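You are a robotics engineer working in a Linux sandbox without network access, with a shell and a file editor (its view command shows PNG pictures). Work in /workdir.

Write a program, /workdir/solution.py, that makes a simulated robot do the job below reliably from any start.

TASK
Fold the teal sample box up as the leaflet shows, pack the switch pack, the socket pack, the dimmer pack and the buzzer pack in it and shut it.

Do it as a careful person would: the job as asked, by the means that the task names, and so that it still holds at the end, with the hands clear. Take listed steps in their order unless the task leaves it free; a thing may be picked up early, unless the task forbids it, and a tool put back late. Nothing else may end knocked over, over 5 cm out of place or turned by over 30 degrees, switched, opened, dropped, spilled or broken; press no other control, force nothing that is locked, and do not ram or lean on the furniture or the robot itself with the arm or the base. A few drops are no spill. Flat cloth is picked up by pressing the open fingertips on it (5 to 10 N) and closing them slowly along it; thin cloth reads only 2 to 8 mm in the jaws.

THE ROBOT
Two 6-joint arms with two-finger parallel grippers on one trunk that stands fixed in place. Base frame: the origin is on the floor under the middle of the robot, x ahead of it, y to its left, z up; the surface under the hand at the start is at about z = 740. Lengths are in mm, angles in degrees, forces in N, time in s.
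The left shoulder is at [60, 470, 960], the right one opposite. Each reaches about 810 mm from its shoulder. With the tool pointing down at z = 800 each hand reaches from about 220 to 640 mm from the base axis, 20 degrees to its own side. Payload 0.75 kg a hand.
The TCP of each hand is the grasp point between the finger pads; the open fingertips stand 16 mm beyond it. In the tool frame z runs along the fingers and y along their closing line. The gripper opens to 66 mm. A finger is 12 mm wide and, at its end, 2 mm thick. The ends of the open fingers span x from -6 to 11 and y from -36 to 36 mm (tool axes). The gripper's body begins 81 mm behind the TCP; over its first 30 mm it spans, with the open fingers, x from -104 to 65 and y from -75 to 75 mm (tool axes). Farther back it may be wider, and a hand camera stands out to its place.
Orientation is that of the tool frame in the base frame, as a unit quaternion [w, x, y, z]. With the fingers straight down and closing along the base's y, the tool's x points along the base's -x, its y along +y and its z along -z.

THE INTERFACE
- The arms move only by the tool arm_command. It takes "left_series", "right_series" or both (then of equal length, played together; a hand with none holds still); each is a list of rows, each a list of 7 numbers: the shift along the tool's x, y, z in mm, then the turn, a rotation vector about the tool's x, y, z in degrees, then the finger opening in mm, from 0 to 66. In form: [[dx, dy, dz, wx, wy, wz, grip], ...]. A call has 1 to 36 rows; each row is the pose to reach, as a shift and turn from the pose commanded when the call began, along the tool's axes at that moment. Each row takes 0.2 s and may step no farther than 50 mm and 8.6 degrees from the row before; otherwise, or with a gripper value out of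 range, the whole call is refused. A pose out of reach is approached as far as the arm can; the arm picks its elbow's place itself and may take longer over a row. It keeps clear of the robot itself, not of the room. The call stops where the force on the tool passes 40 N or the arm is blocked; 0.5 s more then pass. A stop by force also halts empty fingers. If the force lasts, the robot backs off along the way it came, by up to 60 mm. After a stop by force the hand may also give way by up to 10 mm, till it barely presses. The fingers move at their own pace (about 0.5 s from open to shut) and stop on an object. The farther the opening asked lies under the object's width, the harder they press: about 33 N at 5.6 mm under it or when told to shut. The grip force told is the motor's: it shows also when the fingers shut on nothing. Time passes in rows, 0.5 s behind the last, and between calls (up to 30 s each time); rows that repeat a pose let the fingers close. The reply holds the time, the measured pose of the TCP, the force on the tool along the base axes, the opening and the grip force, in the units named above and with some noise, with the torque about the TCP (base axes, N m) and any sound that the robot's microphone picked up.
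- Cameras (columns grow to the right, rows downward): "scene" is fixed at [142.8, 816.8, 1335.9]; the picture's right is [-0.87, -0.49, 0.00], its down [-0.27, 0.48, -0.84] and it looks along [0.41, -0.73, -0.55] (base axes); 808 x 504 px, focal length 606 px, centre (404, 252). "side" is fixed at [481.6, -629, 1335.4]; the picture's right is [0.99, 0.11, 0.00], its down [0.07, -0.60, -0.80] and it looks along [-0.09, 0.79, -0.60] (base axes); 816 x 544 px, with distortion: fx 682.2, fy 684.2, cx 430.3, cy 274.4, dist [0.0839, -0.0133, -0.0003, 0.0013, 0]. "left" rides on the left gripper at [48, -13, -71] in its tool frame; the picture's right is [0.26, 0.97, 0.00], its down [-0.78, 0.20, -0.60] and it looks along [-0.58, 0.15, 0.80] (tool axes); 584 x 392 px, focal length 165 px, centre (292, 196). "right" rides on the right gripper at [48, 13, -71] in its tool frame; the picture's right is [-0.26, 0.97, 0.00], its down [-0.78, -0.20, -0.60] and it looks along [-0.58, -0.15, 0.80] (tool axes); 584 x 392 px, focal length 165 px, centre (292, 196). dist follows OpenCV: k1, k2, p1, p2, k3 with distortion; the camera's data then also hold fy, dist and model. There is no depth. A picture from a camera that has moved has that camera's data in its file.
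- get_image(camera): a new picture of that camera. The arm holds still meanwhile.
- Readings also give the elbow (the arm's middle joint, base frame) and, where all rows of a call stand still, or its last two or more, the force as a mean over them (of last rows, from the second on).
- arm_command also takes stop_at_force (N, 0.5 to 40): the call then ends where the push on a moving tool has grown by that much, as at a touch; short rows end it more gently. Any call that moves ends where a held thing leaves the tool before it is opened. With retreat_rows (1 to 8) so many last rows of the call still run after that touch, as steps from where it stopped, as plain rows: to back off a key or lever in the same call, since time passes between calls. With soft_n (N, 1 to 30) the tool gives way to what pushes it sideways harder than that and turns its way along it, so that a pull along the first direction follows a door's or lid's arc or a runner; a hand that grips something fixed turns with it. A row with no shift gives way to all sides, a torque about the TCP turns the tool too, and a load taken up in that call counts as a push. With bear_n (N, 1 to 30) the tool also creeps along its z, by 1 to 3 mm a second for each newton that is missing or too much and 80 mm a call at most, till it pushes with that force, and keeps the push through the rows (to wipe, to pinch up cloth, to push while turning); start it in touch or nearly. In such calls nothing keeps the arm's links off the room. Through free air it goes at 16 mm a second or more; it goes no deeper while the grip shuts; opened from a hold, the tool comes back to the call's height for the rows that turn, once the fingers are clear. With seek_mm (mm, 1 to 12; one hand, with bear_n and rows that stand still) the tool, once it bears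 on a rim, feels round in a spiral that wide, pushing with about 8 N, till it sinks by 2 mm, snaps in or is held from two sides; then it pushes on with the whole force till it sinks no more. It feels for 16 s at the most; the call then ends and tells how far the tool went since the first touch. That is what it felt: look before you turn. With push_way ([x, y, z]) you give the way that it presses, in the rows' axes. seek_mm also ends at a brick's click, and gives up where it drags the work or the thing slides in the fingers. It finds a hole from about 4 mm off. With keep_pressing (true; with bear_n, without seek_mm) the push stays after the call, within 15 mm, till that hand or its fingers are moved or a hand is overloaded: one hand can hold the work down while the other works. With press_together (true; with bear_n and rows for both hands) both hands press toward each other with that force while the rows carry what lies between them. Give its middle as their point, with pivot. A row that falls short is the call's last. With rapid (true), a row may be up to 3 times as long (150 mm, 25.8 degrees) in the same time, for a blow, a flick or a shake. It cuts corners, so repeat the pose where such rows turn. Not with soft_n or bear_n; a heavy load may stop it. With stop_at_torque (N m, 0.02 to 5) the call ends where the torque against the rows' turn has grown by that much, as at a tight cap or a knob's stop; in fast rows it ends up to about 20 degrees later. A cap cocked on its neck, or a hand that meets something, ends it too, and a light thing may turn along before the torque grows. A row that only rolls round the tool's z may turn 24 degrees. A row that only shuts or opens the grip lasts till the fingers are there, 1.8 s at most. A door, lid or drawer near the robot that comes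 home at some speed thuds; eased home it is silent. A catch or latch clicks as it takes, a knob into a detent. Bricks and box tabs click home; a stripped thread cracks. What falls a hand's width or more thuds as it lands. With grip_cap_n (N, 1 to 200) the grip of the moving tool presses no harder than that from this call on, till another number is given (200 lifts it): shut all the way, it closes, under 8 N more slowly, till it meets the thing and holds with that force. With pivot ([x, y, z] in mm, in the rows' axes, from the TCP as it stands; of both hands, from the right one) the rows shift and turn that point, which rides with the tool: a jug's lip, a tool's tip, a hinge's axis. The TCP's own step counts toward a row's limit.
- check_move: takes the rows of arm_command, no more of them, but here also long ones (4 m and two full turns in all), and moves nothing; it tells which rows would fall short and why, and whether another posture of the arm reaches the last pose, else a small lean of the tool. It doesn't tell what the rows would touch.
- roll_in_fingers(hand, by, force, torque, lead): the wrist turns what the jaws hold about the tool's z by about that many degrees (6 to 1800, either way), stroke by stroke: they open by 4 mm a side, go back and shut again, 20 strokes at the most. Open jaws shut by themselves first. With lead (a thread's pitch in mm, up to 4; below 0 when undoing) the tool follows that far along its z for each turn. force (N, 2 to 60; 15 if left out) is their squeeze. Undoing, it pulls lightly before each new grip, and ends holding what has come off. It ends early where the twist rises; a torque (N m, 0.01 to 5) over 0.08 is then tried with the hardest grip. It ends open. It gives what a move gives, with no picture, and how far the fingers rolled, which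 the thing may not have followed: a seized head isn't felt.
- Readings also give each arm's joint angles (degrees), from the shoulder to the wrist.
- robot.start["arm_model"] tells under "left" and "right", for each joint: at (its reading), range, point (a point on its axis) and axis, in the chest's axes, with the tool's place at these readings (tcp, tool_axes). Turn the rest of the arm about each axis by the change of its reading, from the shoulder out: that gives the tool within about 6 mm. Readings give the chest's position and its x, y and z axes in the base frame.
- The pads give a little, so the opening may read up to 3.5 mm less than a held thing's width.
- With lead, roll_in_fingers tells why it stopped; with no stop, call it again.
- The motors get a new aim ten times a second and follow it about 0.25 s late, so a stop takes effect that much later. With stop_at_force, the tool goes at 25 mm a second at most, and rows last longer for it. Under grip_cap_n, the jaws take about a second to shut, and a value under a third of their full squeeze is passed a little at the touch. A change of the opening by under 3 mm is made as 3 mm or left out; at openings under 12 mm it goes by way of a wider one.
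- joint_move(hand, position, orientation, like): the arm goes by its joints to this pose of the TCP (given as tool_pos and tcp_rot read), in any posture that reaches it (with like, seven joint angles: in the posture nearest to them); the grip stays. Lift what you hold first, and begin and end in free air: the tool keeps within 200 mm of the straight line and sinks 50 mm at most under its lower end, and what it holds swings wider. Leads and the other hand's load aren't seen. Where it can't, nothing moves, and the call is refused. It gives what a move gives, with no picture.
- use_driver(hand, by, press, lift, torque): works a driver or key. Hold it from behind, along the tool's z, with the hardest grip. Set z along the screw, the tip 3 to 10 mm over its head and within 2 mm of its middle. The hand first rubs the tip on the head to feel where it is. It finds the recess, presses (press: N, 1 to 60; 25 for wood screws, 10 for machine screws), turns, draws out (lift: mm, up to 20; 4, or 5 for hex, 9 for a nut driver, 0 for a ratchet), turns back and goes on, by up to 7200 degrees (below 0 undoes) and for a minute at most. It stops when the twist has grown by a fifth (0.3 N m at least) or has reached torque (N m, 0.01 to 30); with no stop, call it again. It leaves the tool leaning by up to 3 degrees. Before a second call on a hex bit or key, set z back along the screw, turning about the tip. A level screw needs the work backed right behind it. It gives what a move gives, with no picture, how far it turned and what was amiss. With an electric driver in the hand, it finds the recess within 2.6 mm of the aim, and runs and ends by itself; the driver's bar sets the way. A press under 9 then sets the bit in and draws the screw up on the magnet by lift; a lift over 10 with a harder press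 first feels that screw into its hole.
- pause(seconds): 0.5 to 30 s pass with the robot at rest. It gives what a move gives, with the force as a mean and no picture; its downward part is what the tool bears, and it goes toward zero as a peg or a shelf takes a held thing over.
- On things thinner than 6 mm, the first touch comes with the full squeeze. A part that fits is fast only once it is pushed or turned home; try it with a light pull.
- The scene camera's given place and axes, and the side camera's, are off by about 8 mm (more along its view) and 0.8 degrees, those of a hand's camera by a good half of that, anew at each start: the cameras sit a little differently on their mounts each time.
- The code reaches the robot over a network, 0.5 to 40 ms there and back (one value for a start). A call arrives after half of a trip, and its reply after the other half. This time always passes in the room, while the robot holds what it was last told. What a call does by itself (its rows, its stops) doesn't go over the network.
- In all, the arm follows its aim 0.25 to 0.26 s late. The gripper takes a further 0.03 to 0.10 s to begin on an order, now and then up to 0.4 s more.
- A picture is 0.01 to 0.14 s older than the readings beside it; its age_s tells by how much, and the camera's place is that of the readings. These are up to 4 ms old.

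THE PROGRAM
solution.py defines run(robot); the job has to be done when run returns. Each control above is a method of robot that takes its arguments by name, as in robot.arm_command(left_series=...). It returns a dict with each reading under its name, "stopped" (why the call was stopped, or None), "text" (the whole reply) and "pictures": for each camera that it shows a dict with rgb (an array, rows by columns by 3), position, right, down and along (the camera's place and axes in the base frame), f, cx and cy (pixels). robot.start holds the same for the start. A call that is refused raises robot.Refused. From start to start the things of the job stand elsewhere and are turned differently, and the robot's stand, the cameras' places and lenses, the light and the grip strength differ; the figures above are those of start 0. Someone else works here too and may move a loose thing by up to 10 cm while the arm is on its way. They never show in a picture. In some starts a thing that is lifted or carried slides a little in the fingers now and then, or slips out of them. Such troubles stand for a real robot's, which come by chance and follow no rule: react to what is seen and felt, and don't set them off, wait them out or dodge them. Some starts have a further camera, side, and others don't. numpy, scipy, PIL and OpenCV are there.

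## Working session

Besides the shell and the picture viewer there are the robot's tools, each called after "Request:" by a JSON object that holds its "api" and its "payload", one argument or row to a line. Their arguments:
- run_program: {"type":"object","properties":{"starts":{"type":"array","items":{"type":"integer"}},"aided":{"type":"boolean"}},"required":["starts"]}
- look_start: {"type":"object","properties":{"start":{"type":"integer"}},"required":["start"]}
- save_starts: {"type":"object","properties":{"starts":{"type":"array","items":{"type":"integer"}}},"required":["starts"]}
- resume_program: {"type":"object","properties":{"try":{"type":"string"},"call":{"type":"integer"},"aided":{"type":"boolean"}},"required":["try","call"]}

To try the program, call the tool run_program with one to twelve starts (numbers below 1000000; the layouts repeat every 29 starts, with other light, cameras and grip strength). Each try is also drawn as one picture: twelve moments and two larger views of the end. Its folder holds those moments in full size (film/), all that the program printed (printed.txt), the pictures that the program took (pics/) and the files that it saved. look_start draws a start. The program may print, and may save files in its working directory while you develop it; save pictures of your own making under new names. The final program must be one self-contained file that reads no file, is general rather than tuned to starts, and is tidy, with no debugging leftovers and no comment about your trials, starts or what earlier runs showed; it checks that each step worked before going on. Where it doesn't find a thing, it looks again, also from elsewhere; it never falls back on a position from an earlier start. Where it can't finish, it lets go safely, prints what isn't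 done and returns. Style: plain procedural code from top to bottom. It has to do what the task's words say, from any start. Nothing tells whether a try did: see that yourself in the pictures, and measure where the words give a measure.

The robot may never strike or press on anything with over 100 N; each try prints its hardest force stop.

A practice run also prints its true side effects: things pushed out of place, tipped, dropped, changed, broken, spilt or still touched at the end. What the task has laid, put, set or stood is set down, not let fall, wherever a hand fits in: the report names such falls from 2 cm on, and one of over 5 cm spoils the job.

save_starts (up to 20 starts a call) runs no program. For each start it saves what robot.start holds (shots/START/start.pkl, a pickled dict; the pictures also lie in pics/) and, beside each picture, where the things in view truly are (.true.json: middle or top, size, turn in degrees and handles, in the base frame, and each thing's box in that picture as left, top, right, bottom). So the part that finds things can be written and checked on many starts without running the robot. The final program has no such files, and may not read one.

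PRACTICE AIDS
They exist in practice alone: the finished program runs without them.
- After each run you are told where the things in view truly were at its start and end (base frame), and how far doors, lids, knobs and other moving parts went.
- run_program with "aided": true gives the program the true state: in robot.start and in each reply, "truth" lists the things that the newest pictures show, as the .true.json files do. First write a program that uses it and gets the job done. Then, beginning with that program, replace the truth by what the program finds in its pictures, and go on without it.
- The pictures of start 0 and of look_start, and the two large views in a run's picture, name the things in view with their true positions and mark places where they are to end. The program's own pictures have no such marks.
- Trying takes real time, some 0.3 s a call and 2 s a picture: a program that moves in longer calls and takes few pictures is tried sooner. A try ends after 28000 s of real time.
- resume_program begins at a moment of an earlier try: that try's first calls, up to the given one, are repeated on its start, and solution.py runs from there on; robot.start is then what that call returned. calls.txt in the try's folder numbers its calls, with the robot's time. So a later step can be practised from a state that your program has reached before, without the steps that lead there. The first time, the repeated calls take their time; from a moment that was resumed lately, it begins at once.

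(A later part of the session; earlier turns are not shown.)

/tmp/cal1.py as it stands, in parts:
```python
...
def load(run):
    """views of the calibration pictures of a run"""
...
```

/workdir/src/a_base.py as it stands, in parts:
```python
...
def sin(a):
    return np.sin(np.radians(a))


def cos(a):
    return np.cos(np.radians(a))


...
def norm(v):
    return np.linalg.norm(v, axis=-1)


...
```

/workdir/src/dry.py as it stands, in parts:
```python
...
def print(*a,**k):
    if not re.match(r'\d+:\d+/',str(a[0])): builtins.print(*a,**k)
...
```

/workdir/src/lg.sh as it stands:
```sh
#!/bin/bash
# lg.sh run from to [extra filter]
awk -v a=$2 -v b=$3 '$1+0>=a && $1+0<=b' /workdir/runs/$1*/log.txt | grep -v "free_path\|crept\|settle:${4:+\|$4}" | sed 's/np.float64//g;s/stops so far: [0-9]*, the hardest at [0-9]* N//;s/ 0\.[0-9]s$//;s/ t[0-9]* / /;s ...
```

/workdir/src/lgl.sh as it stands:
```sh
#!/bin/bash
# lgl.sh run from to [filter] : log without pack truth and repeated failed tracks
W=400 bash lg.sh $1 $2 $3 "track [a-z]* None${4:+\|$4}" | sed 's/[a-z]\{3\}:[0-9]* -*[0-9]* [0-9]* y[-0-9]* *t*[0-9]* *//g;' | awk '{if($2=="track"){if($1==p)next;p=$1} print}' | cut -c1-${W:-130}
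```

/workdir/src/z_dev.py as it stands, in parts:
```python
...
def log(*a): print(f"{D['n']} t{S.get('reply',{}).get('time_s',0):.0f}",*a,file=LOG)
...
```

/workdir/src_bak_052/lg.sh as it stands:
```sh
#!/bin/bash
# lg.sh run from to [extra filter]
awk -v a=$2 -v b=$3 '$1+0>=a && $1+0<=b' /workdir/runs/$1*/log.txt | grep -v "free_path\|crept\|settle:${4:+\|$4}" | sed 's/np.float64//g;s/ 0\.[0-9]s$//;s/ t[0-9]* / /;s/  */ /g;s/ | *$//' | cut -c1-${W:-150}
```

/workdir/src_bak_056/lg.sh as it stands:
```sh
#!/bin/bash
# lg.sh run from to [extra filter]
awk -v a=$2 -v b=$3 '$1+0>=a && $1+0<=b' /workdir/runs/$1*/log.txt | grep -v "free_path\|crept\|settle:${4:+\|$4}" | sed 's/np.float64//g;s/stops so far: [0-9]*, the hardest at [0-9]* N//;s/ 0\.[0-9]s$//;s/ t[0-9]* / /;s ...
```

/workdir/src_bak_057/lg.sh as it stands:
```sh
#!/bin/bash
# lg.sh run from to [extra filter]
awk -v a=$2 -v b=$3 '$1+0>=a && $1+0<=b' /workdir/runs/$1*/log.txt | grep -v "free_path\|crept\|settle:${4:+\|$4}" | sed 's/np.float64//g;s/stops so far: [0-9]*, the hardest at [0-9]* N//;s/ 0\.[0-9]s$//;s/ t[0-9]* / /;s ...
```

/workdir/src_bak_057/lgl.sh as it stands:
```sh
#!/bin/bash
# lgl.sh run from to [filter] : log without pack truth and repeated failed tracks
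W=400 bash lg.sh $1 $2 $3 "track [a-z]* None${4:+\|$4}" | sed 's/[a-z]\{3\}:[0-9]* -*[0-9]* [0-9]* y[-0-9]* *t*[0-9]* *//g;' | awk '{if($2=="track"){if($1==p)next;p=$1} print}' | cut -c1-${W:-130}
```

```bash
cd /workdir/src; cat ov.py; ls ../runs/059_start7/pics | tail -40 | tr '\n' ' '; python3 - <<'E'
import pickle,numpy as np
obs=pickle.load(open('/workdir/runs/059_start7/obs.pkl','rb'))
for o in obs:
    if 660<o['n']<812: print(o['n'],o['view']['camera'],{k[:9]:round(v) for k,v in o['angles'].items() if k in('floor','back wall','lid','flap','left back ear','right back ear','left wing','right wing')},{k[:9]:round(v) for k,v in o['true'].items() if k in('back wall','lid','flap','left back ear','right back ear')})
E
```

```text
# ov.py run:n[:t] ... overlay (t: true angles, else the logged fit) ; zoomed crops -> tmp/a.png
import sys;A_=sys.argv[1:];sys.argv=['x'];exec(open('/workdir/src/rv.py').read().split("if __name__")[0])
ims=[]
for a in A_:
    run,n,*t=a.split(':');O=[o for o in pickle.load(open(glob.glob(f'/workdir/runs/{run}*/obs.pkl')[0],'rb')) if o['n']==int(n)];o=O[0]
    v=unpack(o);A={**o['angles'],**(o['true'] if t else {})};S['angles']=A
    spot=np.r_[o['tb']['centre'][:2],o['tb']['yaw']] if t and t[0]=='T' else o['spot']
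    f=fit_box(v,spot,A,doubts(8,.5,.2,{}),(9,5,3,3)) or dict(view=v,spot=spot,angles=A,count=0,share=0)
    print(a,v['camera'],f['spot'],o['tb'] and (o['tb']['centre'],o['tb']['yaw']),f['count'],round(f['share'],2))
    v=f['view'];c=project(v,placed([0,20,25],f['spot']));k=float(np.clip(norm(placed([0,20,25],f['spot'])-v['at'])/v['f'][0]*1.7,1,4))
    big=cv2.resize((255*(v['rgb']/255.)**.7).astype(np.uint8),None,fx=k,fy=k,interpolation=cv2.INTER_CUBIC)
    P,fl,a,l=box_edges(v,f['spot'],f['angles']);t=rot(2,f['spot'][2]);px,nn,of,fo=find_edges(v,placed(bent(folded(f['angles']),P,fl),f['spot']),a@t.T,l@t.T,4)
    for p,q,oo,m in zip(px,fo,of,nn):
        cv2.circle(big,((p+.5)*k).round().astype(int).tolist(),2,(255,255,0) if q and abs(oo)<1.2 else (255,0,0),-1)
        if q: cv2.line(big,((p+.5)*k).round().astype(int).tolist(),((p+.5+m*oo)*k).round().astype(int).tolist(),(255,255,255),1)
    c=(c*k).astype(int);big=np.pad(big,((0,390),(0,560),(0,0)));x0=np.clip(c[0]-280,0,max(0,big.shape[1]-1120));y0=np.clip(c[1]-195,0,max(0,big.shape[0]-780));ims.append(big[y0:y0+390,x0:x0+560])
if len(ims)%2 and len(ims)>1: ims.append(ims[0]*0)
cv2.imwrite('/workdir/tmp/a.png',np.vstack([np.hstack(ims[i:i+2]) for i in range(0,len(ims),2)])[...,::-1])
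880_left.json 880_left.png 881_scene.json 881_scene.png 882_side.json 882_side.png 884_left.json 884_left.png 887_left.json 887_left.png 890_left.json 890_left.png 891_scene.json 891_scene.png 892_side.json 892_side.png 894_left.json 894_left.png 895_scene.json 895_scene.png 896_side.json 896_side.png 899_left.json 899_left.png 900_scene.json 900_scene.png 901_side.json 901_side.png 903_left.json 903_left.png 904_scene.json 904_scene.png 905_side.json 905_side.png 907_left.json 907_left.png 908_scene.json 908_scene.png 909_side.json 909_side.png 665 left {'floor': 32, 'back wall': 32, 'lid': 0, 'flap': 57, 'left back': 82, 'left wing': 91, 'right bac': 84, 'right win': 99} {'left back': 86, 'right bac': 85, 'back wall': 33}
665 left {'floor': 0, 'back wall': 29, 'lid': 0, 'flap': 57, 'left back': 82, 'left wing': 91, 'right bac': 84, 'right win': 99} {'left back': 86, 'right bac': 85, 'back wall': 33}
667 left {'floor': 0, 'back wall': 32, 'lid': 0, 'flap': 57, 'left back': 82, 'left wing': 91, 'right bac': 84, 'right win': 99} {'left back': 86, 'right bac': 85, 'back wall': 33}
795 right {'floor': 0, 'back wall': 32, 'lid': 0, 'flap': 57, 'left back': 82, 'left wing': 91, 'right bac': 84, 'right win': 99} {'left back': 86, 'right bac': 85, 'lid': 0, 'flap': 59}
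798 left {'floor': 0, 'back wall': 33, 'lid': 0, 'flap': 57, 'left back': 86, 'left wing': 93, 'right bac': 86, 'right win': 99} {'left back': 86, 'right bac': 85, 'lid': 0, 'flap': 59}
798 left {'floor': 0, 'back wall': 33, 'lid': 0, 'flap': 57, 'left back': 86, 'left wing': 93, 'right bac': 86, 'right win': 99} {'left back': 86, 'right bac': 85, 'lid': 0, 'flap': 59}
801 left {'floor': 0, 'back wall': 33, 'lid': 0, 'flap': 57, 'left back': 86, 'left wing': 93, 'right bac': 86, 'right win': 99} {'left back': 86, 'right bac': 85, 'back wall': 32, 'lid': 0}
807 left {'floor': 0, 'back wall': 88, 'lid': 90, 'flap': 88, 'left back': 89, 'left wing': 93, 'right bac': 89, 'right win': 98} {'back wall': 0, 'lid': 88, 'flap': 71}
808 left {'floor': 0, 'back wall': 88, 'lid': 90, 'flap': 88, 'left back': 89, 'left wing': 93, 'right bac': 89, 'right win': 98} {'back wall': 0, 'lid': 88, 'flap': 71}
808 left {'floor': 0, 'back wall': 87, 'lid': 72, 'flap': 98, 'left back': 85, 'left wing': 93, 'right bac': 85, 'right win': 98} {'back wall': 0, 'lid': 88, 'flap': 71}
808 left {'floor': 0, 'back wall': 72, 'lid': 55, 'flap': 60, 'left back': 85, 'left wing': 93, 'right bac': 85, 'right win': 98} {'back wall': 0, 'lid': 88, 'flap': 71}
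808 left {'floor': 0, 'back wall': 52, 'lid': 52, 'flap': 60, 'left back': 85, 'left wing': 93, 'right bac': 85, 'right win': 98} {'back wall': 0, 'lid': 88, 'flap': 71}
808 left {'floor': 0, 'back wall': 33, 'lid': 10, 'flap': 60, 'left back': 85, 'left wing': 93, 'right bac': 85, 'right win': 98} {'back wall': 0, 'lid': 88, 'flap': 71}
808 left {'floor': 0, 'back wall': 88, 'lid': 90, 'flap': 88, 'left back': 89, 'left wing': 93, 'right bac': 89, 'right win': 98} {'back wall': 0, 'lid': 88, 'flap': 71}
808 left {'floor': 0, 'back wall': 87, 'lid': 72, 'flap': 98, 'left back': 85, 'left wing': 93, 'right bac': 85, 'right win': 98} {'back wall': 0, 'lid': 88, 'flap': 71}
808 left {'floor': 0, 'back wall': 72, 'lid': 55, 'flap': 60, 'left back': 85, 'left wing': 93, 'right bac': 85, 'right win': 98} {'back wall': 0, 'lid': 88, 'flap': 71}
808 left {'floor': 0, 'back wall': 52, 'lid': 52, 'flap': 60, 'left back': 85, 'left wing': 93, 'right bac': 85, 'right win': 98} {'back wall': 0, 'lid': 88, 'flap': 71}
808 left {'floor': 0, 'back wall': 33, 'lid': 10, 'flap': 60, 'left back': 85, 'left wing': 93, 'right bac': 85, 'right win': 98} {'back wall': 0, 'lid': 88, 'flap': 71}
811 left {'floor': 0, 'back wall': 88, 'lid': 90, 'flap': 88, 'left back': 89, 'left wing': 93, 'right bac': 89, 'right win': 98} {'lid': 78, 'flap': 57}
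811 left {'floor': 0, 'back wall': 87, 'lid': 72, 'flap': 98, 'left back': 85, 'left wing': 93, 'right bac': 85, 'right win': 98} {'lid': 78, 'flap': 57}
811 left {'floor': 0, 'back wall': 72, 'lid': 55, 'flap': 60, 'left back': 85, 'left wing': 93, 'right bac': 85, 'right win': 98} {'lid': 78, 'flap': 57}
811 left {'floor': 0, 'back wall': 52, 'lid': 52, 'flap': 60, 'left back': 85, 'left wing': 93, 'right bac': 85, 'right win': 98} {'lid': 78, 'flap': 57}
811 left {'floor': 0, 'back wall': 33, 'lid': 10, 'flap': 60, 'left back': 85, 'left wing': 93, 'right bac': 85, 'right win': 98} {'lid': 78, 'flap': 57}
811 left {'floor': 0, 'back wall': 88, 'lid': 90, 'flap': 88, 'left back': 89, 'left wing': 93, 'right bac': 89, 'right win': 98} {'lid': 78, 'flap': 57}
811 left {'floor': 0, 'back wall': 87, 'lid': 72, 'flap': 98, 'left back': 85, 'left wing': 93, 'right bac': 85, 'right win': 98} {'lid': 78, 'flap': 57}
811 left {'floor': 0, 'back wall': 72, 'lid': 55, 'flap': 60, 'left back': 85, 'left wing': 93, 'right bac': 85, 'right win': 98} {'lid': 78, 'flap': 57}
811 left {'floor': 0, 'back wall': 52, 'lid': 52, 'flap': 60, 'left back': 85, 'left wing': 93, 'right bac': 85, 'right win': 98} {'lid': 78, 'flap': 57}
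811 left {'floor': 0, 'back wall': 33, 'lid': 10, 'flap': 60, 'left back': 85, 'left wing': 93, 'right bac': 85, 'right win': 98} {'lid': 78, 'flap': 57}
```

```bash
cd /workdir/src; python3 ov.py 059_start7:795:t 059_start7:801:t 059_start7:807:t 059_start7:811:t 2>&1 | tail -4; for r in 059_start3 059_start17; do n=$(grep "STEP 13" ../runs/$r/log.txt | cut -d' ' -f1); W=170 bash lgl.sh $r $n 9999 'free_path'; done
```

```text
059_start7:795:t right [384.6 127.5   4.4] ([383.0, 128.0, 741.0], 4.0) 93 0.92
059_start7:801:t left [386.2 128.4   4.1] ([383.0, 129.0, 741.0], 4.0) 127 0.77
059_start7:807:t left [385.2 128.    3.5] ([383.0, 129.0, 741.0], 3.0) 77 0.9
059_start7:811:t left [386.1 128.1   4.1] ([382.0, 134.0, 744.0], -5.0) 0 0
731 STEP 13 shut the lid
731 plan_for lid ('left', (1, 0), (1, -90))
732 travel:1304 l +[32 421 235] -[14 358 236] e1.8 w65.9 F12
733 travel:1304 r +[14 -86 110] -[-12 -87 109] e2.0 w25.9 F13
734 track right d[-1.3 3.2 0.2] at 379.6 -38.5 16.2 n95 s0.90 
735 swing_lid:1993 r +[13 -76 34] -[-12 -76 34] e1.2 w25.9 F13
736 travel:1304 l +[1 315 111] -[0 261 150] e1.1 w65.9 F6 | 
737 track left d[-0.1 -0.7 -0.4] at 379.5 -39.3 15.8 n98 s0.56 LID=4/-1 RW=101/91
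738 swing_lid:1997 l +[2 313 17] -[2 259 55] e2.8 w65.9 F11 | 377 -44 y16 z1 t0 
739 swing_lid:1999 l +[1 76 49] -[1 23 88] e1.0 w65.9 F7 | 378 -46 y16 z1 t0 LB=90 RB=90 BW=90 LID=53 
740 swing_lid:2001 l +[0 77 42] -[0 24 81] e1.0 w65.9 F8 | LID=58 
741 tuck_flap:2009 r +[13 -114 126] -[-12 -114 126] e1.7 w25.9 F8 | 
742 tuck_flap:2010 l +[1 73 36] -[1 25 73] e2.4 w61.0 F6 | LID=65 
743 tuck_flap:2011 r +[13 -96 115] -[-13 -96 115] e0.3 w25.9 F12
744 tuck_flap:2013 r +[15 -54 81] -[-8 -54 81] e7.2 w22.9 F16 | 377 -43 y16 z1 t0 BW=85 LID=74 FL=97 
745 tuck_flap:2015 r +[14 -54 72] -[-9 -54 71] e5.1 w22.9 F6 | FL=102 
746 tuck_flap:2016 l +[1 74 36] -[2 23 69] e3.0 w60.7 F17 | LID=77 FL=105 
747 tuck_flap:2015 r +[12 -55 64] -[-11 -55 64] e3.6 w22.9 F6
748 tuck_flap:2016 l +[1 73 36] -[2 20 65] e3.0 w60.7 F19 | BW=86 LID=81 
749 tuck_flap:2015 r +[12 -57 60] -[-11 -57 60] e4.7 w22.9 F5 | FL=104 
750 tuck_flap:2016 l +[2 74 38] -[2 18 64] e2.6 w60.7 F20 | LID=83 
751 tuck_flap:2017 r +[10 -129 109] -[-13 -129 109] e1.5 w22.9 F14 | BW=88 FL=94 
752 tuck_flap:2018 l +[3 69 49] -[3 11 63] e11.7 w59.6 F30 | 379 -47 y15 z1 t0 LB=92 RB=92 BW=91 LID=79 FL=98 
753 press_lid:2024 l +[3 78 57] -[3 12 63] e10.5 w65.9 F20 | 380 -49 y15 z1 t0 LB=89 RB=89 BW=87 LID=83 FL=93 
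754 press_lid:2025 l +[1 84 71] -[1 19 75] e5.7 w65.9 F8 | 
755 shut_lid:2059 l +[-4 -13 81] -[-4 -13 81] e19.3 w0.0 F13
759 press_lid:2024 l +[-3 -21 100] -[-3 -21 100] e0.0 w0.0 F14 | STOP stopped in row 8 (left hand): the force on the tool passed its limit at 40 N (th
760 press_lid:2025 l +[-1 -20 105] -[-1 -20 105] e5.1 w0.0 F13
761 travel:1304 l +[0 159 103] -[0 112 140] e5.9 w59.6 F15
762 track left d[1.3 -5.0 0.6] at 380.8 -44.3 16.4 n111 s0.66 LID=82/83~0.2
763 track left d[1.9 -5.9 0.5] at 381.4 -45.1 16.3 n112 s0.69 LID=83/83~0.6
763 plan_for lid ('left', (1, 0), (1, -90))
764 travel:1304 l +[-8 -5 117] -[-8 -5 117] e2.3 w0.0 F5
765 track left d[1.3 -3.5 0.0] at 382.6 -48.7 16.3 n75 s0.64 RW=101/91 FL=100/93
766 shut_lid:2059 l +[-5 -10 102] -[-5 -10 102] e2.3 w0.0 F8
770 press_lid:2024 l +[-4 -15 100] -[-4 -15 100] e4.7 w0.0 F28
771 press_lid:2025 l +[-7 -5 89] -[-7 -5 89] e12.1 w0.0 F14
772 travel:1304 l +[-2 169 79] -[-2 120 112] e21.6 w59.9 F15
773 track left d[-1.2 4.5 0.3] at 381.4 -44.2 16.6 n87 s0.64 LID=81/83~0.2
774 track left d[-1.0 4.0 0.1] at 381.6 -44.6 16.4 n90 s0.67 LID=82/83~0.6
774 plan_for lid ('left', (1, 0), (1, -90))
775 travel:1304 l +[-9 4 82] -[-9 4 82] e34.5 w0.0 F5
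776 track left d[1.0 -3.7 -0.1] at 382.6 -48.4 16.3 n49 s0.63 LID=78/83 RW=101/91
777 shut_lid:2059 l +[-7 -9 96] -[-7 -9 96] e3.3 w0.0 F11
781 press_lid:2024 l +[-10 7 57] -[-10 7 57] e0.0 w0.0 F23 | LID=91 FL=89 STOP stopped in row 2 (left hand): the force on the tool passed its limit at 40 N (th
782 press_lid:2025 l +[-4 -13 110] -[-4 -13 110] e10.9 w0.0 F10
783 travel:1304 l +[1 156 117] -[1 110 155] e20.4 w59.6 F15
784 track left d[-1.3 3.7 0.5] at 381.4 -44.9 16.8 n167 s0.86 LID=87/91~0.2
785 travel:1304 l +[33 429 242] -[15 366 244] e9.2 w65.5 F12
786 travel:1304 r +[-155 -223 240] -[-174 -286 239] e5.4 w65.9 F11
731 STEP 13 shut the lid
731 plan_for lid ('left', (1, 0), (1, -90))
732 travel:1304 r +[14 -85 111] -[-12 -85 111] e1.3 w25.8 F21
733 track right d[-0.8 -1.0 0.4] at 405.6 112.2 0.4 n105 s0.88 WT=84/89 IW=95/90
734 swing_lid:1993 r +[15 -75 37] -[-11 -75 37] e3.0 w25.8 F19
735 travel:1304 l +[-0 312 121] -[-0 258 159] e1.0 w65.8 F10 | 399 109 y0 z1 t0 
736 track left d[0.5 1.7 0.2] at 406.1 113.9 0.5 n98 s0.73 WT=84/89 IW=95/90
737 swing_lid:1997 l +[-2 312 25] -[-1 258 62] e1.8 w65.8 F6
738 swing_lid:1999 l +[1 76 51] -[1 22 89] e2.4 w66.1 F8 | RB=90 BW=90 LID=52 
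739 swing_lid:2001 l +[0 76 43] -[0 23 81] e2.0 w65.8 F8 | LID=58 
740 tuck_flap:2009 r +[11 -116 124] -[-15 -116 124] e2.0 w25.8 F9
741 tuck_flap:2010 l +[-0 71 38] -[0 22 75] e1.2 w60.6 F7 | LID=65 
742 tuck_flap:2011 r +[12 -95 117] -[-14 -95 117] e2.6 w25.8 F17
744 tuck_flap:2013 r +[19 -53 80] -[-7 -53 80] e8.0 w25.8 F24 | 400 109 y0 z1 t0 BW=85 LID=73 FL=103 
745 tuck_flap:2015 r +[17 -54 72] -[-9 -54 72] e5.7 w25.8 F7 | FL=106 
746 tuck_flap:2016 l +[1 73 37] -[1 23 70] e2.1 w60.3 F9 | BW=86 LID=75 FL=111 
747 tuck_flap:2015 r +[17 -55 64] -[-9 -55 64] e5.4 w25.8 F6 | LID=74 FL=110 
748 tuck_flap:2016 l +[2 73 38] -[2 20 67] e1.9 w60.3 F17 | BW=87 LID=78 FL=113 
749 tuck_flap:2015 r +[16 -56 59] -[-9 -56 59] e5.3 w25.8 F6 | FL=112 
750 tuck_flap:2016 l +[3 73 38] -[3 18 64] e3.0 w60.3 F19 | LID=81 FL=114 
751 tuck_flap:2017 r +[13 -129 107] -[-13 -129 107] e3.1 w25.8 F16 | BW=89 LID=80 FL=96 
752 tuck_flap:2018 l +[3 71 39] -[3 12 53] e2.9 w60.3 F15 | BW=90 LID=90 FL=91 
753 press_lid:2024 l +[-2 80 47] -[-2 14 52] e2.0 w66.1 F7 | LID=92 FL=88 
754 press_lid:2025 l +[1 82 73] -[1 16 78] e2.1 w66.1 F8
755 shut_lid:2059 l +[-1 -9 84] -[-1 -51 87] e1.6 w42.0 F15
757 press_lid:2024 l +[-0 -29 48] -[-0 -29 48] e4.2 w0.3 F7 | LID=93 FL=87 
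758 press_lid:2025 l +[1 -28 77] -[1 -28 77] e3.0 w0.3 F8
759 travel:1304 l +[-1 160 95] -[-1 112 131] e3.3 w60.0 F14
760 track left d[0.7 -1.4 0.5] at 406.8 112.5 1.1 n97 s0.94 WT=84/89 IW=95/90 LID=89/93~0.2
761 travel:1304 l +[-108 260 235] -[-109 194 236] e1.7 w66.1 F11
762 travel:1304 r +[-116 -422 237] -[-116 -487 237] e3.9 w65.8 F14
```

View /workdir/tmp/a.png

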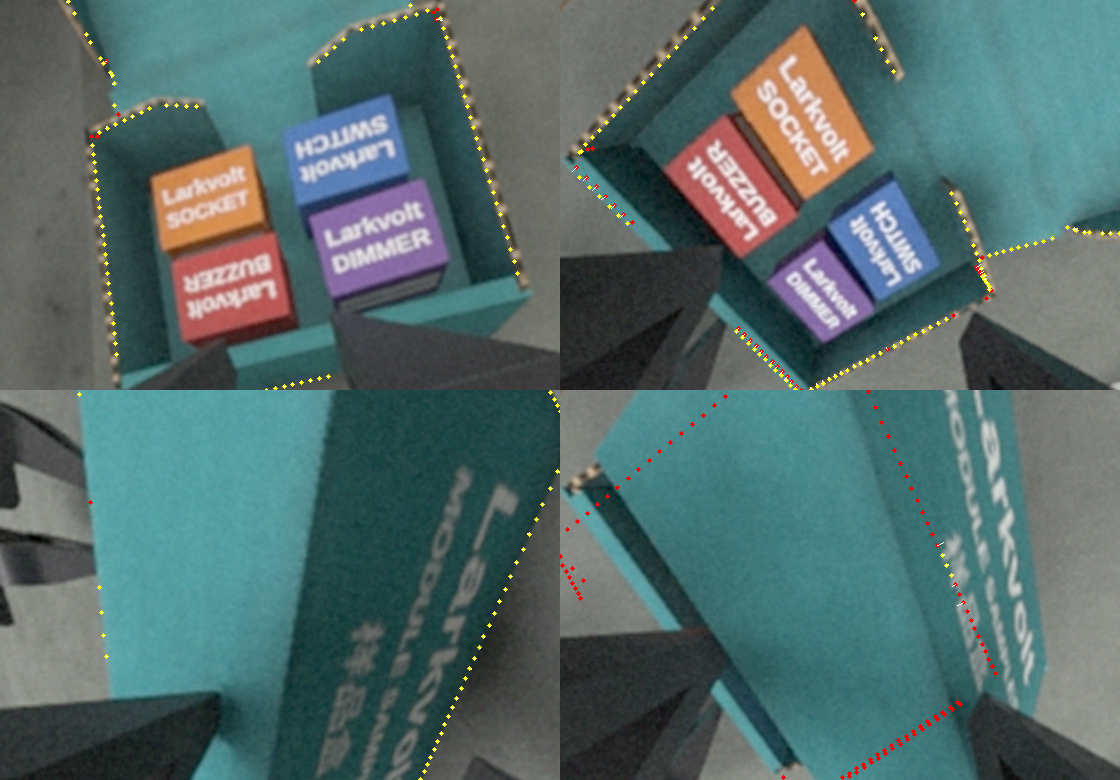

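```bash
cd /workdir/src; n=$(grep "STEP 9" ../runs/059_start8/log.txt | cut -d' ' -f1); W=190 bash lg.sh 059_start8 $n 9999 | sed 's/swi:[^a-z]*y[-0-9]* t0//' | head -60; tail -5 ../runs/059_start8/calls.txt; cat ../runs/059_start8/printed.txt | tail -5
```

```text
602 press_tabs_home:1896 l +[0 -61 104] -[0 -61 104] e2.4 w0.0 F7 | 394 136 y0 z1 t0 
602 STEP 9 put the switch pack in
602 best_carry switch pack None
602 best_carry switch pack ('right', (0, 0), array([370., -5., 90.]))
603 travel:1304 l +[-94 236 236] -[-95 170 237] e2.9 w65.9 F12
604 travel:1304 r +[-62 -336 77] -[-53 -271 78] e3.9 w65.6 F13
606 carry:1545 r +[-62 -336 39] -[-51 -272 39] e1.4 w65.6 F7
610 carry:1547 r +[-62 -337 13] -[-52 -272 13] e0.7 w65.6 F7
611 carry:1551 r +[-61 -330 11] -[-53 -278 11] e1.5 w52.9 F12 |  
612 carry:1559 r +[-62 -330 24] -[-54 -278 24] e2.4 w52.9 F9 |  
613 travel:1304 r +[-21 -169 22] -[-21 -116 22] e2.5 w52.9 F8 | swi:375 -8 767 y-89 t1 
614 carry:1568 r +[-23 -169 17] -[-22 -116 17] e2.5 w52.9 F4 |  
615 carry:1569 r +[-23 -170 10] -[-23 -117 10] e3.0 w52.9 F11 |  
616 carry:1570 r +[-23 -175 8] -[-23 -113 7] e5.3 w62.1 F8
617 carry:1571 r +[-23 -173 84] -[-22 -111 84] e2.3 w62.1 F10
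617 best_carry switch pack ('left', (180, 0), array([424.9, 162.9, 180.3]))
619 travel:1304 r +[-96 -444 236] -[-97 -510 236] e2.0 w65.9 F14
620 travel:1304 l +[-21 -107 72] -[-21 -173 71] e2.7 w65.9 F27
622 carry:1545 l +[-21 -112 37] -[-20 -178 37] e1.6 w65.9 F7
625 carry:1547 l +[-25 -107 9] -[-23 -173 8] e5.7 w65.9 F19
626 carry:1551 l +[-22 -119 11] -[-21 -172 12] e1.9 w52.9 F10 |  
627 carry:1559 l +[-21 -119 28] -[-21 -172 29] e3.4 w52.9 F12 |  
628 travel:1304 l +[9 26 82] -[62 25 82] e2.3 w52.9 F6 |  
629 carry:1568 l +[8 25 23] -[61 26 23] e1.1 w52.9 F6 | swi:429 161 766 y0 t1 
630 carry:1569 l +[7 28 15] -[60 28 14] e2.5 w52.9 F11 |  
631 carry:1570 l +[3 27 12] -[65 27 12] e3.7 w61.8 F7 | 395 136 y0 z2 t0  
632 carry:1571 l +[4 26 81] -[66 26 81] e1.3 w61.8 F7 | 395 136 y0 z1 t0 
633 STEP 10 put the socket pack in
633 best_carry socket pack None
633 best_carry socket pack ('right', (270, 0), array([395., -5., 120.]))
634 travel:1304 l +[-93 238 235] -[-94 172 236] e2.1 w65.9 F13
635 travel:1304 r +[51 -335 70] -[102 -318 69] e7.0 w54.3 F18
637 carry:1545 r +[54 -333 37] -[105 -316 36] e3.9 w54.3 F8
641 carry:1547 r +[57 -331 12] -[109 -314 12] e0.5 w54.3 F7
642 carry:1551 r +[62 -330 10] -[101 -317 10] e3.1 w41.0 F14 | soc:477 -189 755 y-71 t0 
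643 carry:1559 r +[63 -330 26] -[102 -317 25] e0.8 w40.8 F8 | soc:478 -188 771 y-71 t0 
644 travel:1304 r +[-15 -151 24] -[21 -131 24] e1.5 w40.8 F8 | soc:398 -6 771 y-61 t0 
645 carry:1568 r +[-13 -151 18] -[22 -131 18] e1.3 w40.8 F23 | soc:399 -6 764 y-61 t0 
646 carry:1569 r +[-14 -154 9] -[21 -133 9] e3.7 w41.0 F16 | soc:398 -9 755 y-61 t0 
647 carry:1570 r +[-19 -157 5] -[25 -132 5] e7.5 w50.0 F9
648 carry:1571 r +[-17 -154 82] -[26 -129 82] e0.8 w50.0 F10
648 best_carry socket pack ('left', (0, 0), array([355.9, 162.5, 180.3]))
649 travel:1304 r +[-97 -441 236] -[-97 -507 236] e3.4 w65.9 F14
650 travel:1304 l +[19 -167 69] -[-14 -110 70] e5.8 w65.9 F30
652 carry:1545 l +[20 -173 37] -[-12 -116 37] e1.7 w65.9 F8
656 carry:1547 l +[19 -170 10] -[-14 -113 11] e3.1 w65.9 F9
657 carry:1551 l +[18 -171 16] -[-7 -125 15] e5.8 w52.9 F9 | soc:401 -13 755 y-61 t0 
658 carry:1559 l +[16 -168 25] -[-10 -122 25] e2.1 w52.9 F8 | soc:399 -10 765 y-60 t1 
659 travel:1304 l +[10 -37 110] -[-27 -25 109] e0.0 w38.9 F1 | soc:409 95 764 y-2 t90 STOP stopped in row 11 (left hand): the held thing left the tool; the commanded pose 
660 carry:1564 l +[23 -43 171] -[-39 -23 169] e10.1 w65.9 F9
664 travel:1304 l +[17 -10 174] -[-32 -53 174] e4.1 w65.9 F18
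666 travel:1304 r +[-13 -244 175] -[33 -291 175] e5.2 w65.9 F16
668 travel:1304 r +[111 -308 171] -[145 -365 171] e1.6 w65.9 F20
670 travel:1304 l +[33 35 174] -[-13 -13 174] e4.8 w65.9 F19
672 travel:1304 l +[24 224 171] -[-1 163 171] e1.2 w65.9 F16
674 travel:1304 l +[-93 235 237] -[-93 170 237] e3.3 w65.9 F12
675 travel:1304 r +[-96 -440 237] -[-97 -505 236] e4.5 w65.9 F12
671 1071.9 s get_image
672 1073.9 s arm_command
673 1074.0 s get_image
674 1075.7 s arm_command
675 1078.5 s arm_command
0:28/68s 1:259/392s 2:296/457s 3:314/496s 4:333/544s 5:343/573s 6:448/724s 7:470/768s 8:602/968s 9:633/1022s Stopped: the socket pack cannot be found. Not done: put the socket pack in; put the dimmer pack in; put the buzzer pack in; shut the lid.
cpu 56 LS=89 RS=89 LB=85 RB=84 WT=88 BW=33 LID=-0 LW=92 RW=98 FL=62
```

```bash
cd /workdir/src; W=170 bash lg.sh 059_start25 715 750 | head -40; grep -n "^72[5-9] " ../runs/059_start25/log.txt | grep free_path
```

```text
715 carry:1570 r +[3 -25 12] -[64 -25 12] e3.5 w61.8 F15 | 336 4 y3 z1 t0 swi:375 24 758 y3 t0 soc:300 26 758 y2 t0 dim:371 -27 758 y-178 t0 
716 carry:1571 r +[4 -25 80] -[65 -25 80] e2.7 w61.8 F9
717 STEP 12 put the buzzer pack in
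717 best_carry buzzer pack None
717 best_carry buzzer pack ('left', (270, 42), array([495., -80., 120.]))
718 travel:1304 r +[-39 -306 233] -[-40 -372 233] e1.8 w66.0 F14
719 travel:1304 l +[270 34 71] -[312 68 71] e4.0 w54.0 F23
721 carry:1545 l +[268 30 37] -[310 64 36] e1.9 w54.0 F22
725 carry:1547 l +[271 32 16] -[313 66 16] e4.4 w54.0 F24
726 carry:1551 l +[276 33 14] -[307 59 14] e2.6 w40.8 F18 | buz:621 55 755 y129 t0 
727 carry:1559 l +[273 35 21] -[305 60 21] e5.0 w40.8 F30 | buz:619 57 763 y129 t1 
728 travel:1304 l +[149 -92 25] -[184 -72 25] e3.5 w40.8 F11 | 313 -14 y2 z1 t0 swi:353 6 758 y2 t0 soc:277 9 758 y1 t0 dim:348 -45 758 y-180 t0 buz:499 -74 768 y120 t1 
729 carry:1568 l +[148 -94 22] -[183 -74 22] e3.3 w40.8 F26 | swi:352 5 758 y2 t0 buz:498 -76 764 y119 t1 
730 carry:1569 l +[146 -92 13] -[181 -72 13] e1.7 w40.8 F12 | 311 -15 y2 z1 t0 swi:351 5 758 y2 t0 soc:275 8 758 y1 t0 dim:346 -46 758 y-179 t0 buz:495 -75 755 y120 t0 
731 carry:1570 l +[140 -94 6] -[183 -69 6] e6.9 w49.8 F5 | 310 -15 y2 z1 t0 swi:350 5 758 y2 t0 
732 carry:1571 l +[140 -98 81] -[183 -73 81] e3.0 w49.8 F9 | swi:349 4 758 y2 t0 soc:274 7 758 y1 t0 dim:345 -46 758 y-179 t0 
732 best_carry buzzer pack ('right', (0, 0), array([299. , -25.4, 0.5]))
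733 travel:1304 l +[-35 372 236] -[-35 306 238] e4.4 w66.0 F13
735 travel:1304 r +[175 -107 71] -[143 -50 71] e3.8 w66.0 F33
737 carry:1545 r +[174 -103 38] -[141 -46 38] e0.7 w66.0 F9
738 carry:1547 r +[174 -103 12] -[141 -46 12] e0.5 w66.0 F9
739 carry:1551 r +[171 -98 10] -[145 -53 10] e2.6 w52.8 F7 | buz:496 -75 755 y120 t0 
740 carry:1559 r +[172 -97 23] -[146 -52 23] e2.9 w52.8 F13 | buz:497 -74 769 y120 t1 
741 travel:1304 r +[-60 -24 83] -[-8 -24 83] e3.4 w52.8 F6 | buz:303 -25 829 y1 t0 
742 carry:1568 r +[-60 -19 34] -[-7 -19 34] e12.7 w53.1 F19 | swi:349 5 758 y2 t0 dim:346 -45 758 y-179 t0 buz:303 -22 788 y2 t0 
743 carry:1569 r +[-60 -18 33] -[-7 -18 33] e18.6 w52.8 F32 | swi:350 5 758 y2 t0 soc:274 8 758 y1 t0 
744 carry:1570 r +[-64 -17 32] -[-3 -17 33] e18.6 w61.2 F29 | swi:353 7 758 y2 t0 soc:274 9 758 y0 t0 buz:303 -21 788 y1 t0 
745 carry:1571 r +[-66 -25 77] -[-4 -25 76] e6.0 w61.8 F9 | swi:353 6 758 y2 t0 soc:274 10 758 y0 t0 buz:303 -21 788 y2 t0 
746 STEP 13 shut the lid
746 plan_for lid ('left', (1, -30), (1, -90))
748 travel:1304 r +[11 -84 110] -[-11 -84 110] e1.3 w22.8 F16
749 track right None
749 track right None
750 see_box:1396 r +[12 -86 151] -[-11 -86 151] e1.1 w22.8 F9
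939:727 t1162  free_path left (5, 0) 0.0s
```

```bash
cd /workdir/runs; cat > /tmp/jumps.py <<'E'
import re,sys,glob,numpy as np
for d in sorted(sum([glob.glob('/workdir/runs/'+a+'*') for a in sys.argv[1:]],[])):
    last={};out=[]
    try: L=open(d+'/log.txt').read().split('\n')
    except: continue
    for l in L:
        if '|' not in l: continue
        head,t=l.split('|',1);fn=head.split()[2].split(':')[0]
        m=re.match(r' (\d+) (-?\d+) y(-?\d+) z(-?\d+) t(\d+)',t)
        items=[('box',m[1],m[2],m[4],m[3])] if m else []
        items+=re.findall(r'([a-z]{3}):(\d+) (-?\d+) (\d+) y(-?\d+)',t)
        for n,x,y,z,yaw in items:
            p=np.array([x,y,z],float)
            if n in last and np.linalg.norm((p-last[n])[:2])>14 and fn not in('slide_box','tip_tray') and not (n!='box' and (p[2]>762 or last[n][2]>762)): out.append(f"{head.split()[0]}:{fn}:{n}{(p-last[n]).astype(int).tolist()}")
            last[n]=p
    print(d.split('/')[-1],' '.join(out)[:400])
E
python3 /tmp/jumps.py 05
```

```text
050_start1 54:lever:box[-14, 6, 0]
050_start16 211:fold_ear:box[-14, -3, 19]
050_start22 354:squeeze_shut:box[-3, -15, 47]
050_start6 215:fold_ear:box[-17, -3, 0] 340:squeeze_shut:box[-3, -18, 11]
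052_start6 
053_start16 376:lever:box[11, -21, 0]
054_start16 
055_start16 419:travel:box[-17, 5, 1]
056_start16 
056_start19 703:travel:swi[-16, 10, -1] 703:travel:soc[-14, 4, 0] 703:travel:dim[-11, 11, -1] 709:travel:box[23, -13, -1] 714:travel:box[31, 31, -11] 718:travel:box[-58, 72, 0] 718:travel:swi[-68, 33, 0] 718:travel:soc[-48, 82, 0] 718:travel:dim[-89, 50, 0] 718:travel:buz[-67, 92, 0] 722:travel:box[-1, -32, 0] 722:travel:swi[8, -17, 0] 722:travel:soc[-10, -42, 0] 722:travel:dim[18, -27, 0] 722:travel:buz[2, -
056_start6 224:fold_ear:box[-19, 0, 17] 413:travel:box[-20, 7, 0]
056_start9 31:lever:box[-16, -2, 0] 686:carry:buz[3, 61, 0]
057_start0 
057_start2 694:travel:box[-33, -116, 0] 698:travel:box[-63, -165, 1] 698:travel:soc[-21, -123, 0] 698:travel:buz[-40, -96, 0] 702:travel:box[-11, -165, 20] 702:travel:swi[-31, -103, 0] 702:travel:soc[-37, -161, 0] 702:travel:buz[-34, -145, 0] 703:travel:box[3, 14, -20]
057_start4 237:fold_ear:box[-17, 16, 17] 523:fold_ear:box[14, -23, 17] 531:fold_ear:box[50, -58, -4] 532:fold_ear:box[-13, 12, -5] 548:fold_ear:box[31, -10, 10] 567:fold_ear:box[14, 2, 8]
057_start5 437:fold_ear:box[24, -24, 1] 457:fold_ear:box[60, -11, 0] 482:fold_ear:box[110, -8, 0] 690:pinch:box[-9, 50, -6]
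058_start5 
059_start13 
059_start17 253:fold_ear:box[-15, 4, 3] 261:fold_ear:box[-19, 4, 19] 704:carry:buz[-94, 24, 0]
059_start23 
059_start25 728:travel:box[-23, -18, 0] 728:travel:swi[-22, -18, 0] 728:travel:soc[-23, -17, 0] 728:travel:dim[-23, -18, 0]
059_start28 
059_start3 224:fold_ear:box[1, -14, 18]
059_start7 680:carry:swi[-90, 7, 0] 803:swing_lid:swi[7, -20, 0] 803:swing_lid:soc[-1, -18, 0] 803:swing_lid:dim[2, -14, 0] 812:travel:box[-10, -12, 1] 812:travel:soc[-11, -13, 1] 816:travel:box[-6, -17, -2] 816:travel:swi[-6, -17, -3] 816:travel:soc[-7, -17, -3] 818:travel:box[10, -11, 0] 820:travel:box[4, 18, 0] 820:travel:soc[9, 30, 0] 820:travel:buz[-6, 30, 0] 824:travel:box[42, 10, 3] 824:travel:swi[33,
059_start8 109:lever:box[35, -16, 1] 198:lever:box[-17, -3, 0]
```

```bash
cd /workdir/runs/059_start8; ls pics | grep png | tail -9 | tr '\n' ' '; python3 - <<'E'
import cv2,glob,numpy as np
fs=sorted(glob.glob('pics/*.png'),key=lambda f:int(f.split('/')[1].split('_')[0]))[-8:]
ims=[]
for f in fs:
    im=cv2.imread(f);h=cv2.cvtColor(im,cv2.COLOR_BGR2HSV);m=((abs(h[...,0].astype(int)-12)<5)&(h[...,1]>120)&(h[...,2]>70)).astype(np.uint8)
    n,l,st,c=cv2.connectedComponentsWithStats(m)
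    if n<2: continue
    k=1+st[1:,4].argmax();x,y=c[k].astype(int);im=np.pad(im,((60,60),(60,60),(0,0)))[y:y+120,x:x+120]
    im=cv2.resize(im,None,fx=2.4,fy=2.4,interpolation=cv2.INTER_CUBIC);cv2.putText(im,f[5:-4],(3,14),0,.5,(255,255,255));ims.append(im)
while len(ims)%4: ims.append(ims[0]*0)
cv2.imwrite('/workdir/tmp/a.png',np.vstack([np.hstack(ims[i:i+4]) for i in range(0,len(ims),4)]))
E
sed -n 283,300p /workdir/src/d_see.py >/dev/null; grep -n "def find_pack" -A34 /workdir/src/d_see.py | tail -14
```

```text
706_left.png 716_left.png 717_scene.png 718_side.png 720_left.png 722_right.png 724_right.png 726_left.png 728_left.png 266-                  key=lambda f: f.cost)
267-        found.append((np.sqrt(np.mean(fit.fun ** 2)) * scale + (36 - clear.sum()) / 20, fit.x))
268-    return min((f for f in found if f[0] < 3), key=lambda f: f[0], default=None)
269-
270-
271-def find_leaflet(views):
272-    """The spot in the middle of the leaflet's front foot, with x pointing behind it; or None."""
273-    width, length, lean = LEAFLET
274-    up = np.array([sin(lean), 0, cos(lean)])
275-    inside, outside = (np.array([y * EY + s * up for y, s in points]) for points in (
276-        np.r_[grid(np.linspace(-.47, .47, 16) * width, (8, 18, length - 10)),
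277-              grid((8 - width / 2, width / 2 - 8), np.linspace(20, length - 20, 12))],
278-        np.r_[grid(np.linspace(-.47, .47, 16) * width, (-14, length + 14)),
279-              grid((-14 - width / 2, width / 2 + 14), np.linspace(20, length - 20, 8))]))
```

View /workdir/tmp/a.png

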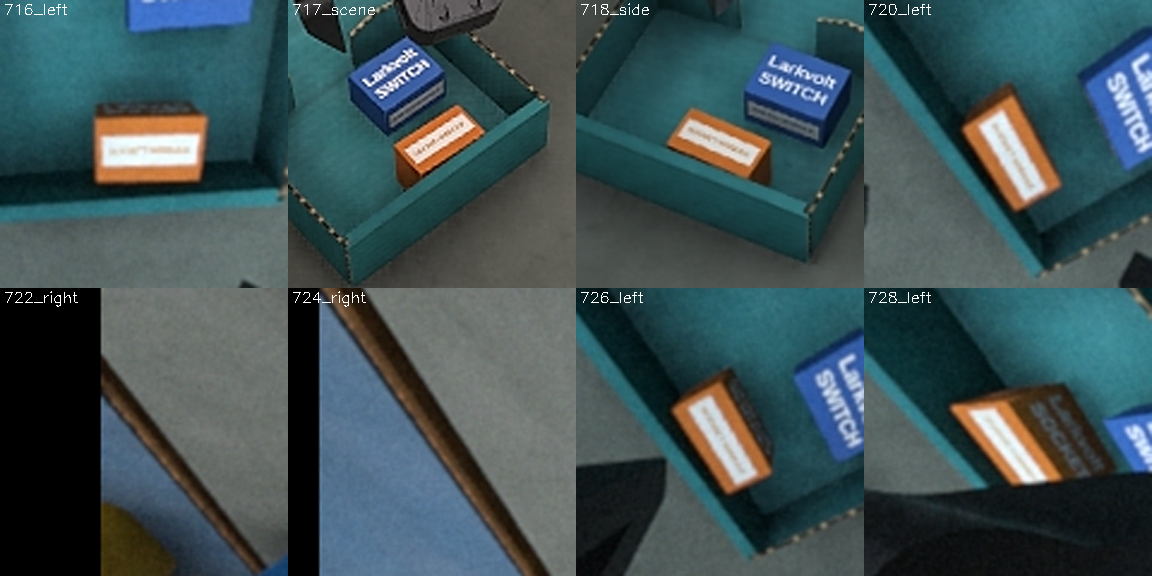

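```bash
cd /workdir/src; cat > /tmp/inbox.py <<'E'
import re,sys,glob,numpy as np
for d in sorted(sum([glob.glob('/workdir/runs/'+a+'*') for a in sys.argv[1:]],[])):
    last={}
    try: L=open(d+'/log.txt').read().split('\n')
    except: continue
    for l in L:
        if 'STEP 13' in l:
            b=last['box'];c,s=np.cos(np.radians(b[3])),np.sin(np.radians(b[3]))
            print(d.split('/')[-1],b[[0,1,3]],*[f"{n}:{(p[0]-b[0])*c+(p[1]-b[1])*s:.0f},{-(p[0]-b[0])*s+(p[1]-b[1])*c:.0f},{(p[3]-b[3]+90)%180-90:.0f},z{p[2]-740:.0f}" for n,p in last.items() if n!='box'])
        if '|' not in l: continue
        t=l.split('|',1)[1];m=re.match(r' (\d+) (-?\d+) y(-?\d+) z(-?\d+) t(\d+)',t)
        for n,x,y,z,yaw in ([('box',m[1],m[2],m[4],m[3])] if m else [])+re.findall(r'([a-z]{3}):(\d+) (-?\d+) (\d+) y(-?\d+)',t): last[n]=np.array([x,y,z,yaw],float)
E
python3 /tmp/inbox.py 056 057 059; W=200 bash lg.sh 059_start13 600 9999 | tail -12; cat study.py rv.py | head -70
```

```text
056_start16 [392. 144.   1.] swi:35,27,0,z18 soc:-37,26,0,z18 dim:35,-22,0,z18 buz:-34,-21,0,z18
056_start19 [435. 184.  16.] swi:41,27,-3,z18 soc:-34,31,-1,z18 dim:37,-21,-1,z18 buz:-35,-18,-1,z18
056_start6 [383. 135.   3.] swi:34,32,2,z18 soc:-37,27,1,z18 dim:42,-11,7,z18 buz:-34,-24,2,z18
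056_start9 [432. 186.  15.] swi:32,31,0,z18 soc:-37,29,1,z18 dim:33,-20,1,z18 buz:-36,-19,1,z18
057_start0 [385. 134.  -1.] swi:36,22,-1,z18 soc:-36,23,0,z18 dim:37,-25,0,z18 buz:-34,-29,-1,z18
059_start17 [399. 108.   0.] swi:35,26,-1,z18 soc:-36,26,0,z18 dim:37,-22,1,z18 buz:-35,-22,0,z18
059_start25 [310. -15.   2.] swi:44,19,0,z18 soc:-35,26,-2,z18 dim:35,-31,-1,z18 buz:-7,-6,0,z48
059_start3 [377. -45.  16.] swi:36,23,0,z18 soc:-36,23,-1,z18 dim:39,-29,-3,z18 buz:-32,-21,-1,z18
059_start7 [383. 128.   4.] swi:34,28,0,z18 soc:-36,26,0,z18 dim:40,-21,3,z18 buz:-33,-25,0,z18
621 travel:1304 r +[-27 -47 83] -[-27 -83 83] e2.4 w36.1 F13
622 track right d[-0.6 -0.7 -0.1] at 471.1 -42.9 30.8 n55 s0.90 WT=84/88
623 slide_box:1602 r +[-25 -47 67] -[-25 -84 67] e0.9 w36.1 F7
624 pinch:1525 r +[-24 -47 18] -[-24 -83 18] e0.8 w35.8 F6
625 pinch:1527 r +[-25 -61 17] -[-25 -70 17] e1.0 w8.4 F21 | 470 -42 y31 z2 t0 IW=92 
626 slide_box:1604 r +[-60 31 18] -[-63 23 18] e2.2 w8.4 F4 | 410 20 y15 z2 t0 
627 slide_box:1608 r +[-24 -51 94] -[-24 -82 94] e1.9 w30.5 F8 | 410 20 y15 z1 t0 WT=86 
628 track right d[-0.5 -1.0 0.5] at 411.0 17.5 15.5 n52 s0.84 
628 best_carry switch pack None
628 best_carry switch pack None
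629 hands_clear:2083 r +[-23 -45 174] -[-23 -88 174] e0.6 w42.6 F7
630 travel:1304 r +[-197 -281 236] -[-215 -344 236] e2.7 w65.5 F12
# planner over layouts, following the real flow with the moves stubbed
import sys,time,pickle,glob
exec(''.join(open(f).read()+'\n\n' for f in sorted(glob.glob('/workdir/src/[a-h]_*.py'))))
np.set_printoptions(precision=0,suppress=True)
Ls=pickle.load(open('/workdir/tmp/layouts.pkl','rb'))
out=[]
def rest(h): pass
def let_up(): S['holding']=None
def see_box(*a,**k): pass
def at_rest(h): return True
def carry(name,hand,grip,goal,floor=0):
    S['packs'][name]=np.array(goal);out.append(f'{name[:2]}{hand[0].upper()}'+('' if floor else str(goal[:2])));return True
def lies_in_box(*a): return True
def slide_box(struck,legs):
    for name in struck: put_aside(name, placed_at_each(card_points(S["angles"])[::2], np.concatenate(legs)[::2]).reshape(-1, 3))
    S['box']=legs[-1][-1];out.append(f"->{S['box']}L{len(legs)}")
def do(st,**after):
    h,w,hp=plan_for(st);r=best_way(st,S['box'],S['packs'],-9);r=r[1] if r else -99
    out.append(st.replace('left ','l').replace('right ','r')[:2]+f'{h[0].upper()}{r:.0f}' if r<7 or st in('roll','lid') else '.');S['angles'].update(after)
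def fold_panel(n):
    if is_raised(n): tip_tray('tip down',(42,))
    do(n,**{n:60 if n=='flap' else 88})
def fold_ear(n): do(n,**{n:88})
def tip_tray(st,a): do(st,**{'floor':min(a[-1],35),'back wall':35});out.append('T')
def press_tabs_home(): do('press')
if __name__=='__main__':
  for s in map(int,sys.argv[1:] or range(29)):
    b,P,L,E=Ls[s];S.update(box=b,packs=dict(P),leaflet=L,edge=E,angles=dict(FLAT),rooms={},holding=None,shunned=set(),plan=None,loose=list(P));t=time.time();out.clear()
    along=unplaced([[*thing[:2], TABLE] for thing in [b,*P.values()]],E)[:,1];S["table's span"]=along.min()-45,along.max()+200
    try:
        fold_sides()
        for n in EARS: fold_ear(n)
        do('inner wall');do('roll',**ROLLED);fold_back_wall();fold_lid_parts()
        for n in PACK_COLOURS: pack_in(n)
        do('lid')
    except GiveUp as e: out.append('!!!'+str(e))
    print(s,b,*out,round(time.time()-t),flush=True)
# rv.py run [n...] : re-run the tracking on logged pictures; draws to tmp/a.png when calls are given
import sys,glob,pickle,time
exec(''.join(open(f).read() for f in sorted(glob.glob('/workdir/src/[a-e]_*.py'))))
np.set_printoptions(precision=1,suppress=True,linewidth=170)
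exec([l for l in open('/workdir/src/z_dev.py') if l.startswith('SHORT')][0])
S['locked']=()
def unpack(o):
    v=dict(o['view']);v['rgb']=cv2.imdecode(v['rgb'],-1);v['clear']=cv2.imdecode(v['clear'],-1)
    src=open('/workdir/src/d_see.py').read();a=src.index('    red, green, blue = cv2.split');b=src.index('    view["clear"] = cv2.erode')
    exec('if 1:\n'+src[a:b],globals(),dict(view=v,picture=v));return v
def draw(view,spot,angles):
    im=np.ascontiguousarray((255*(view['rgb']/255.)**.75).astype(np.uint8));im[view['clear']==0]//=2
    P,f,a,l=box_edges(view,spot,angles);t=rot(2,spot[2]);px,n,o,fo=find_edges(view,placed(bent(folded(angles),P,f),spot),a@t.T,l@t.T,3)
    for p,k,oo in zip(px,fo,o): cv2.circle(im,p.round().astype(int).tolist(),1,(255,255,0) if k and abs(oo)<1.2 else (255,0,0),-1)
    return im
if __name__=='__main__':
  O=pickle.load(open(glob.glob('/workdir/runs/'+sys.argv[1]+'*/obs.pkl')[0],'rb'));want=list(map(int,sys.argv[2:]));done=set();ims=[]
  for o in O:
    if o['n'] in done or (want and o['n'] not in want): continue
    done.add(o['n']);v=unpack(o);S['angles']=o['angles'];t=time.time();f=track_box(v,o['spot'],o['unsure']);A=o['true']
    print(o['n'],f and f"{f['spot']} n{f['count']} s{f['share']:.2f} "+' '.join(f"{SHORT[n]}={f['angles'][n]:.0f}/{A.get(n,-1):.0f}" for n in SHORT if n in o['unsure'] or abs(f['angles'][n]-A.get(n,f['angles'][n]))>4),f and [SHORT[n] for n in f['lost']],f'{time.time()-t:.1f}s')
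    if want: im=draw(f['view'],f['spot'],f['angles']) if f else draw(v,o['spot'],o['angles']);cv2.putText(im,str(o['n']),(4,16),0,.5,(255,255,0),1);ims.append(im[:330])
  if ims:
    if len(ims)%2 and len(ims)>1: ims.append(ims[0]*0)
    cv2.imwrite('/workdir/tmp/a.png',(np.vstack([np.hstack(ims[i:i+2]) for i in range(0,len(ims),2)]))[...,::-1])
```

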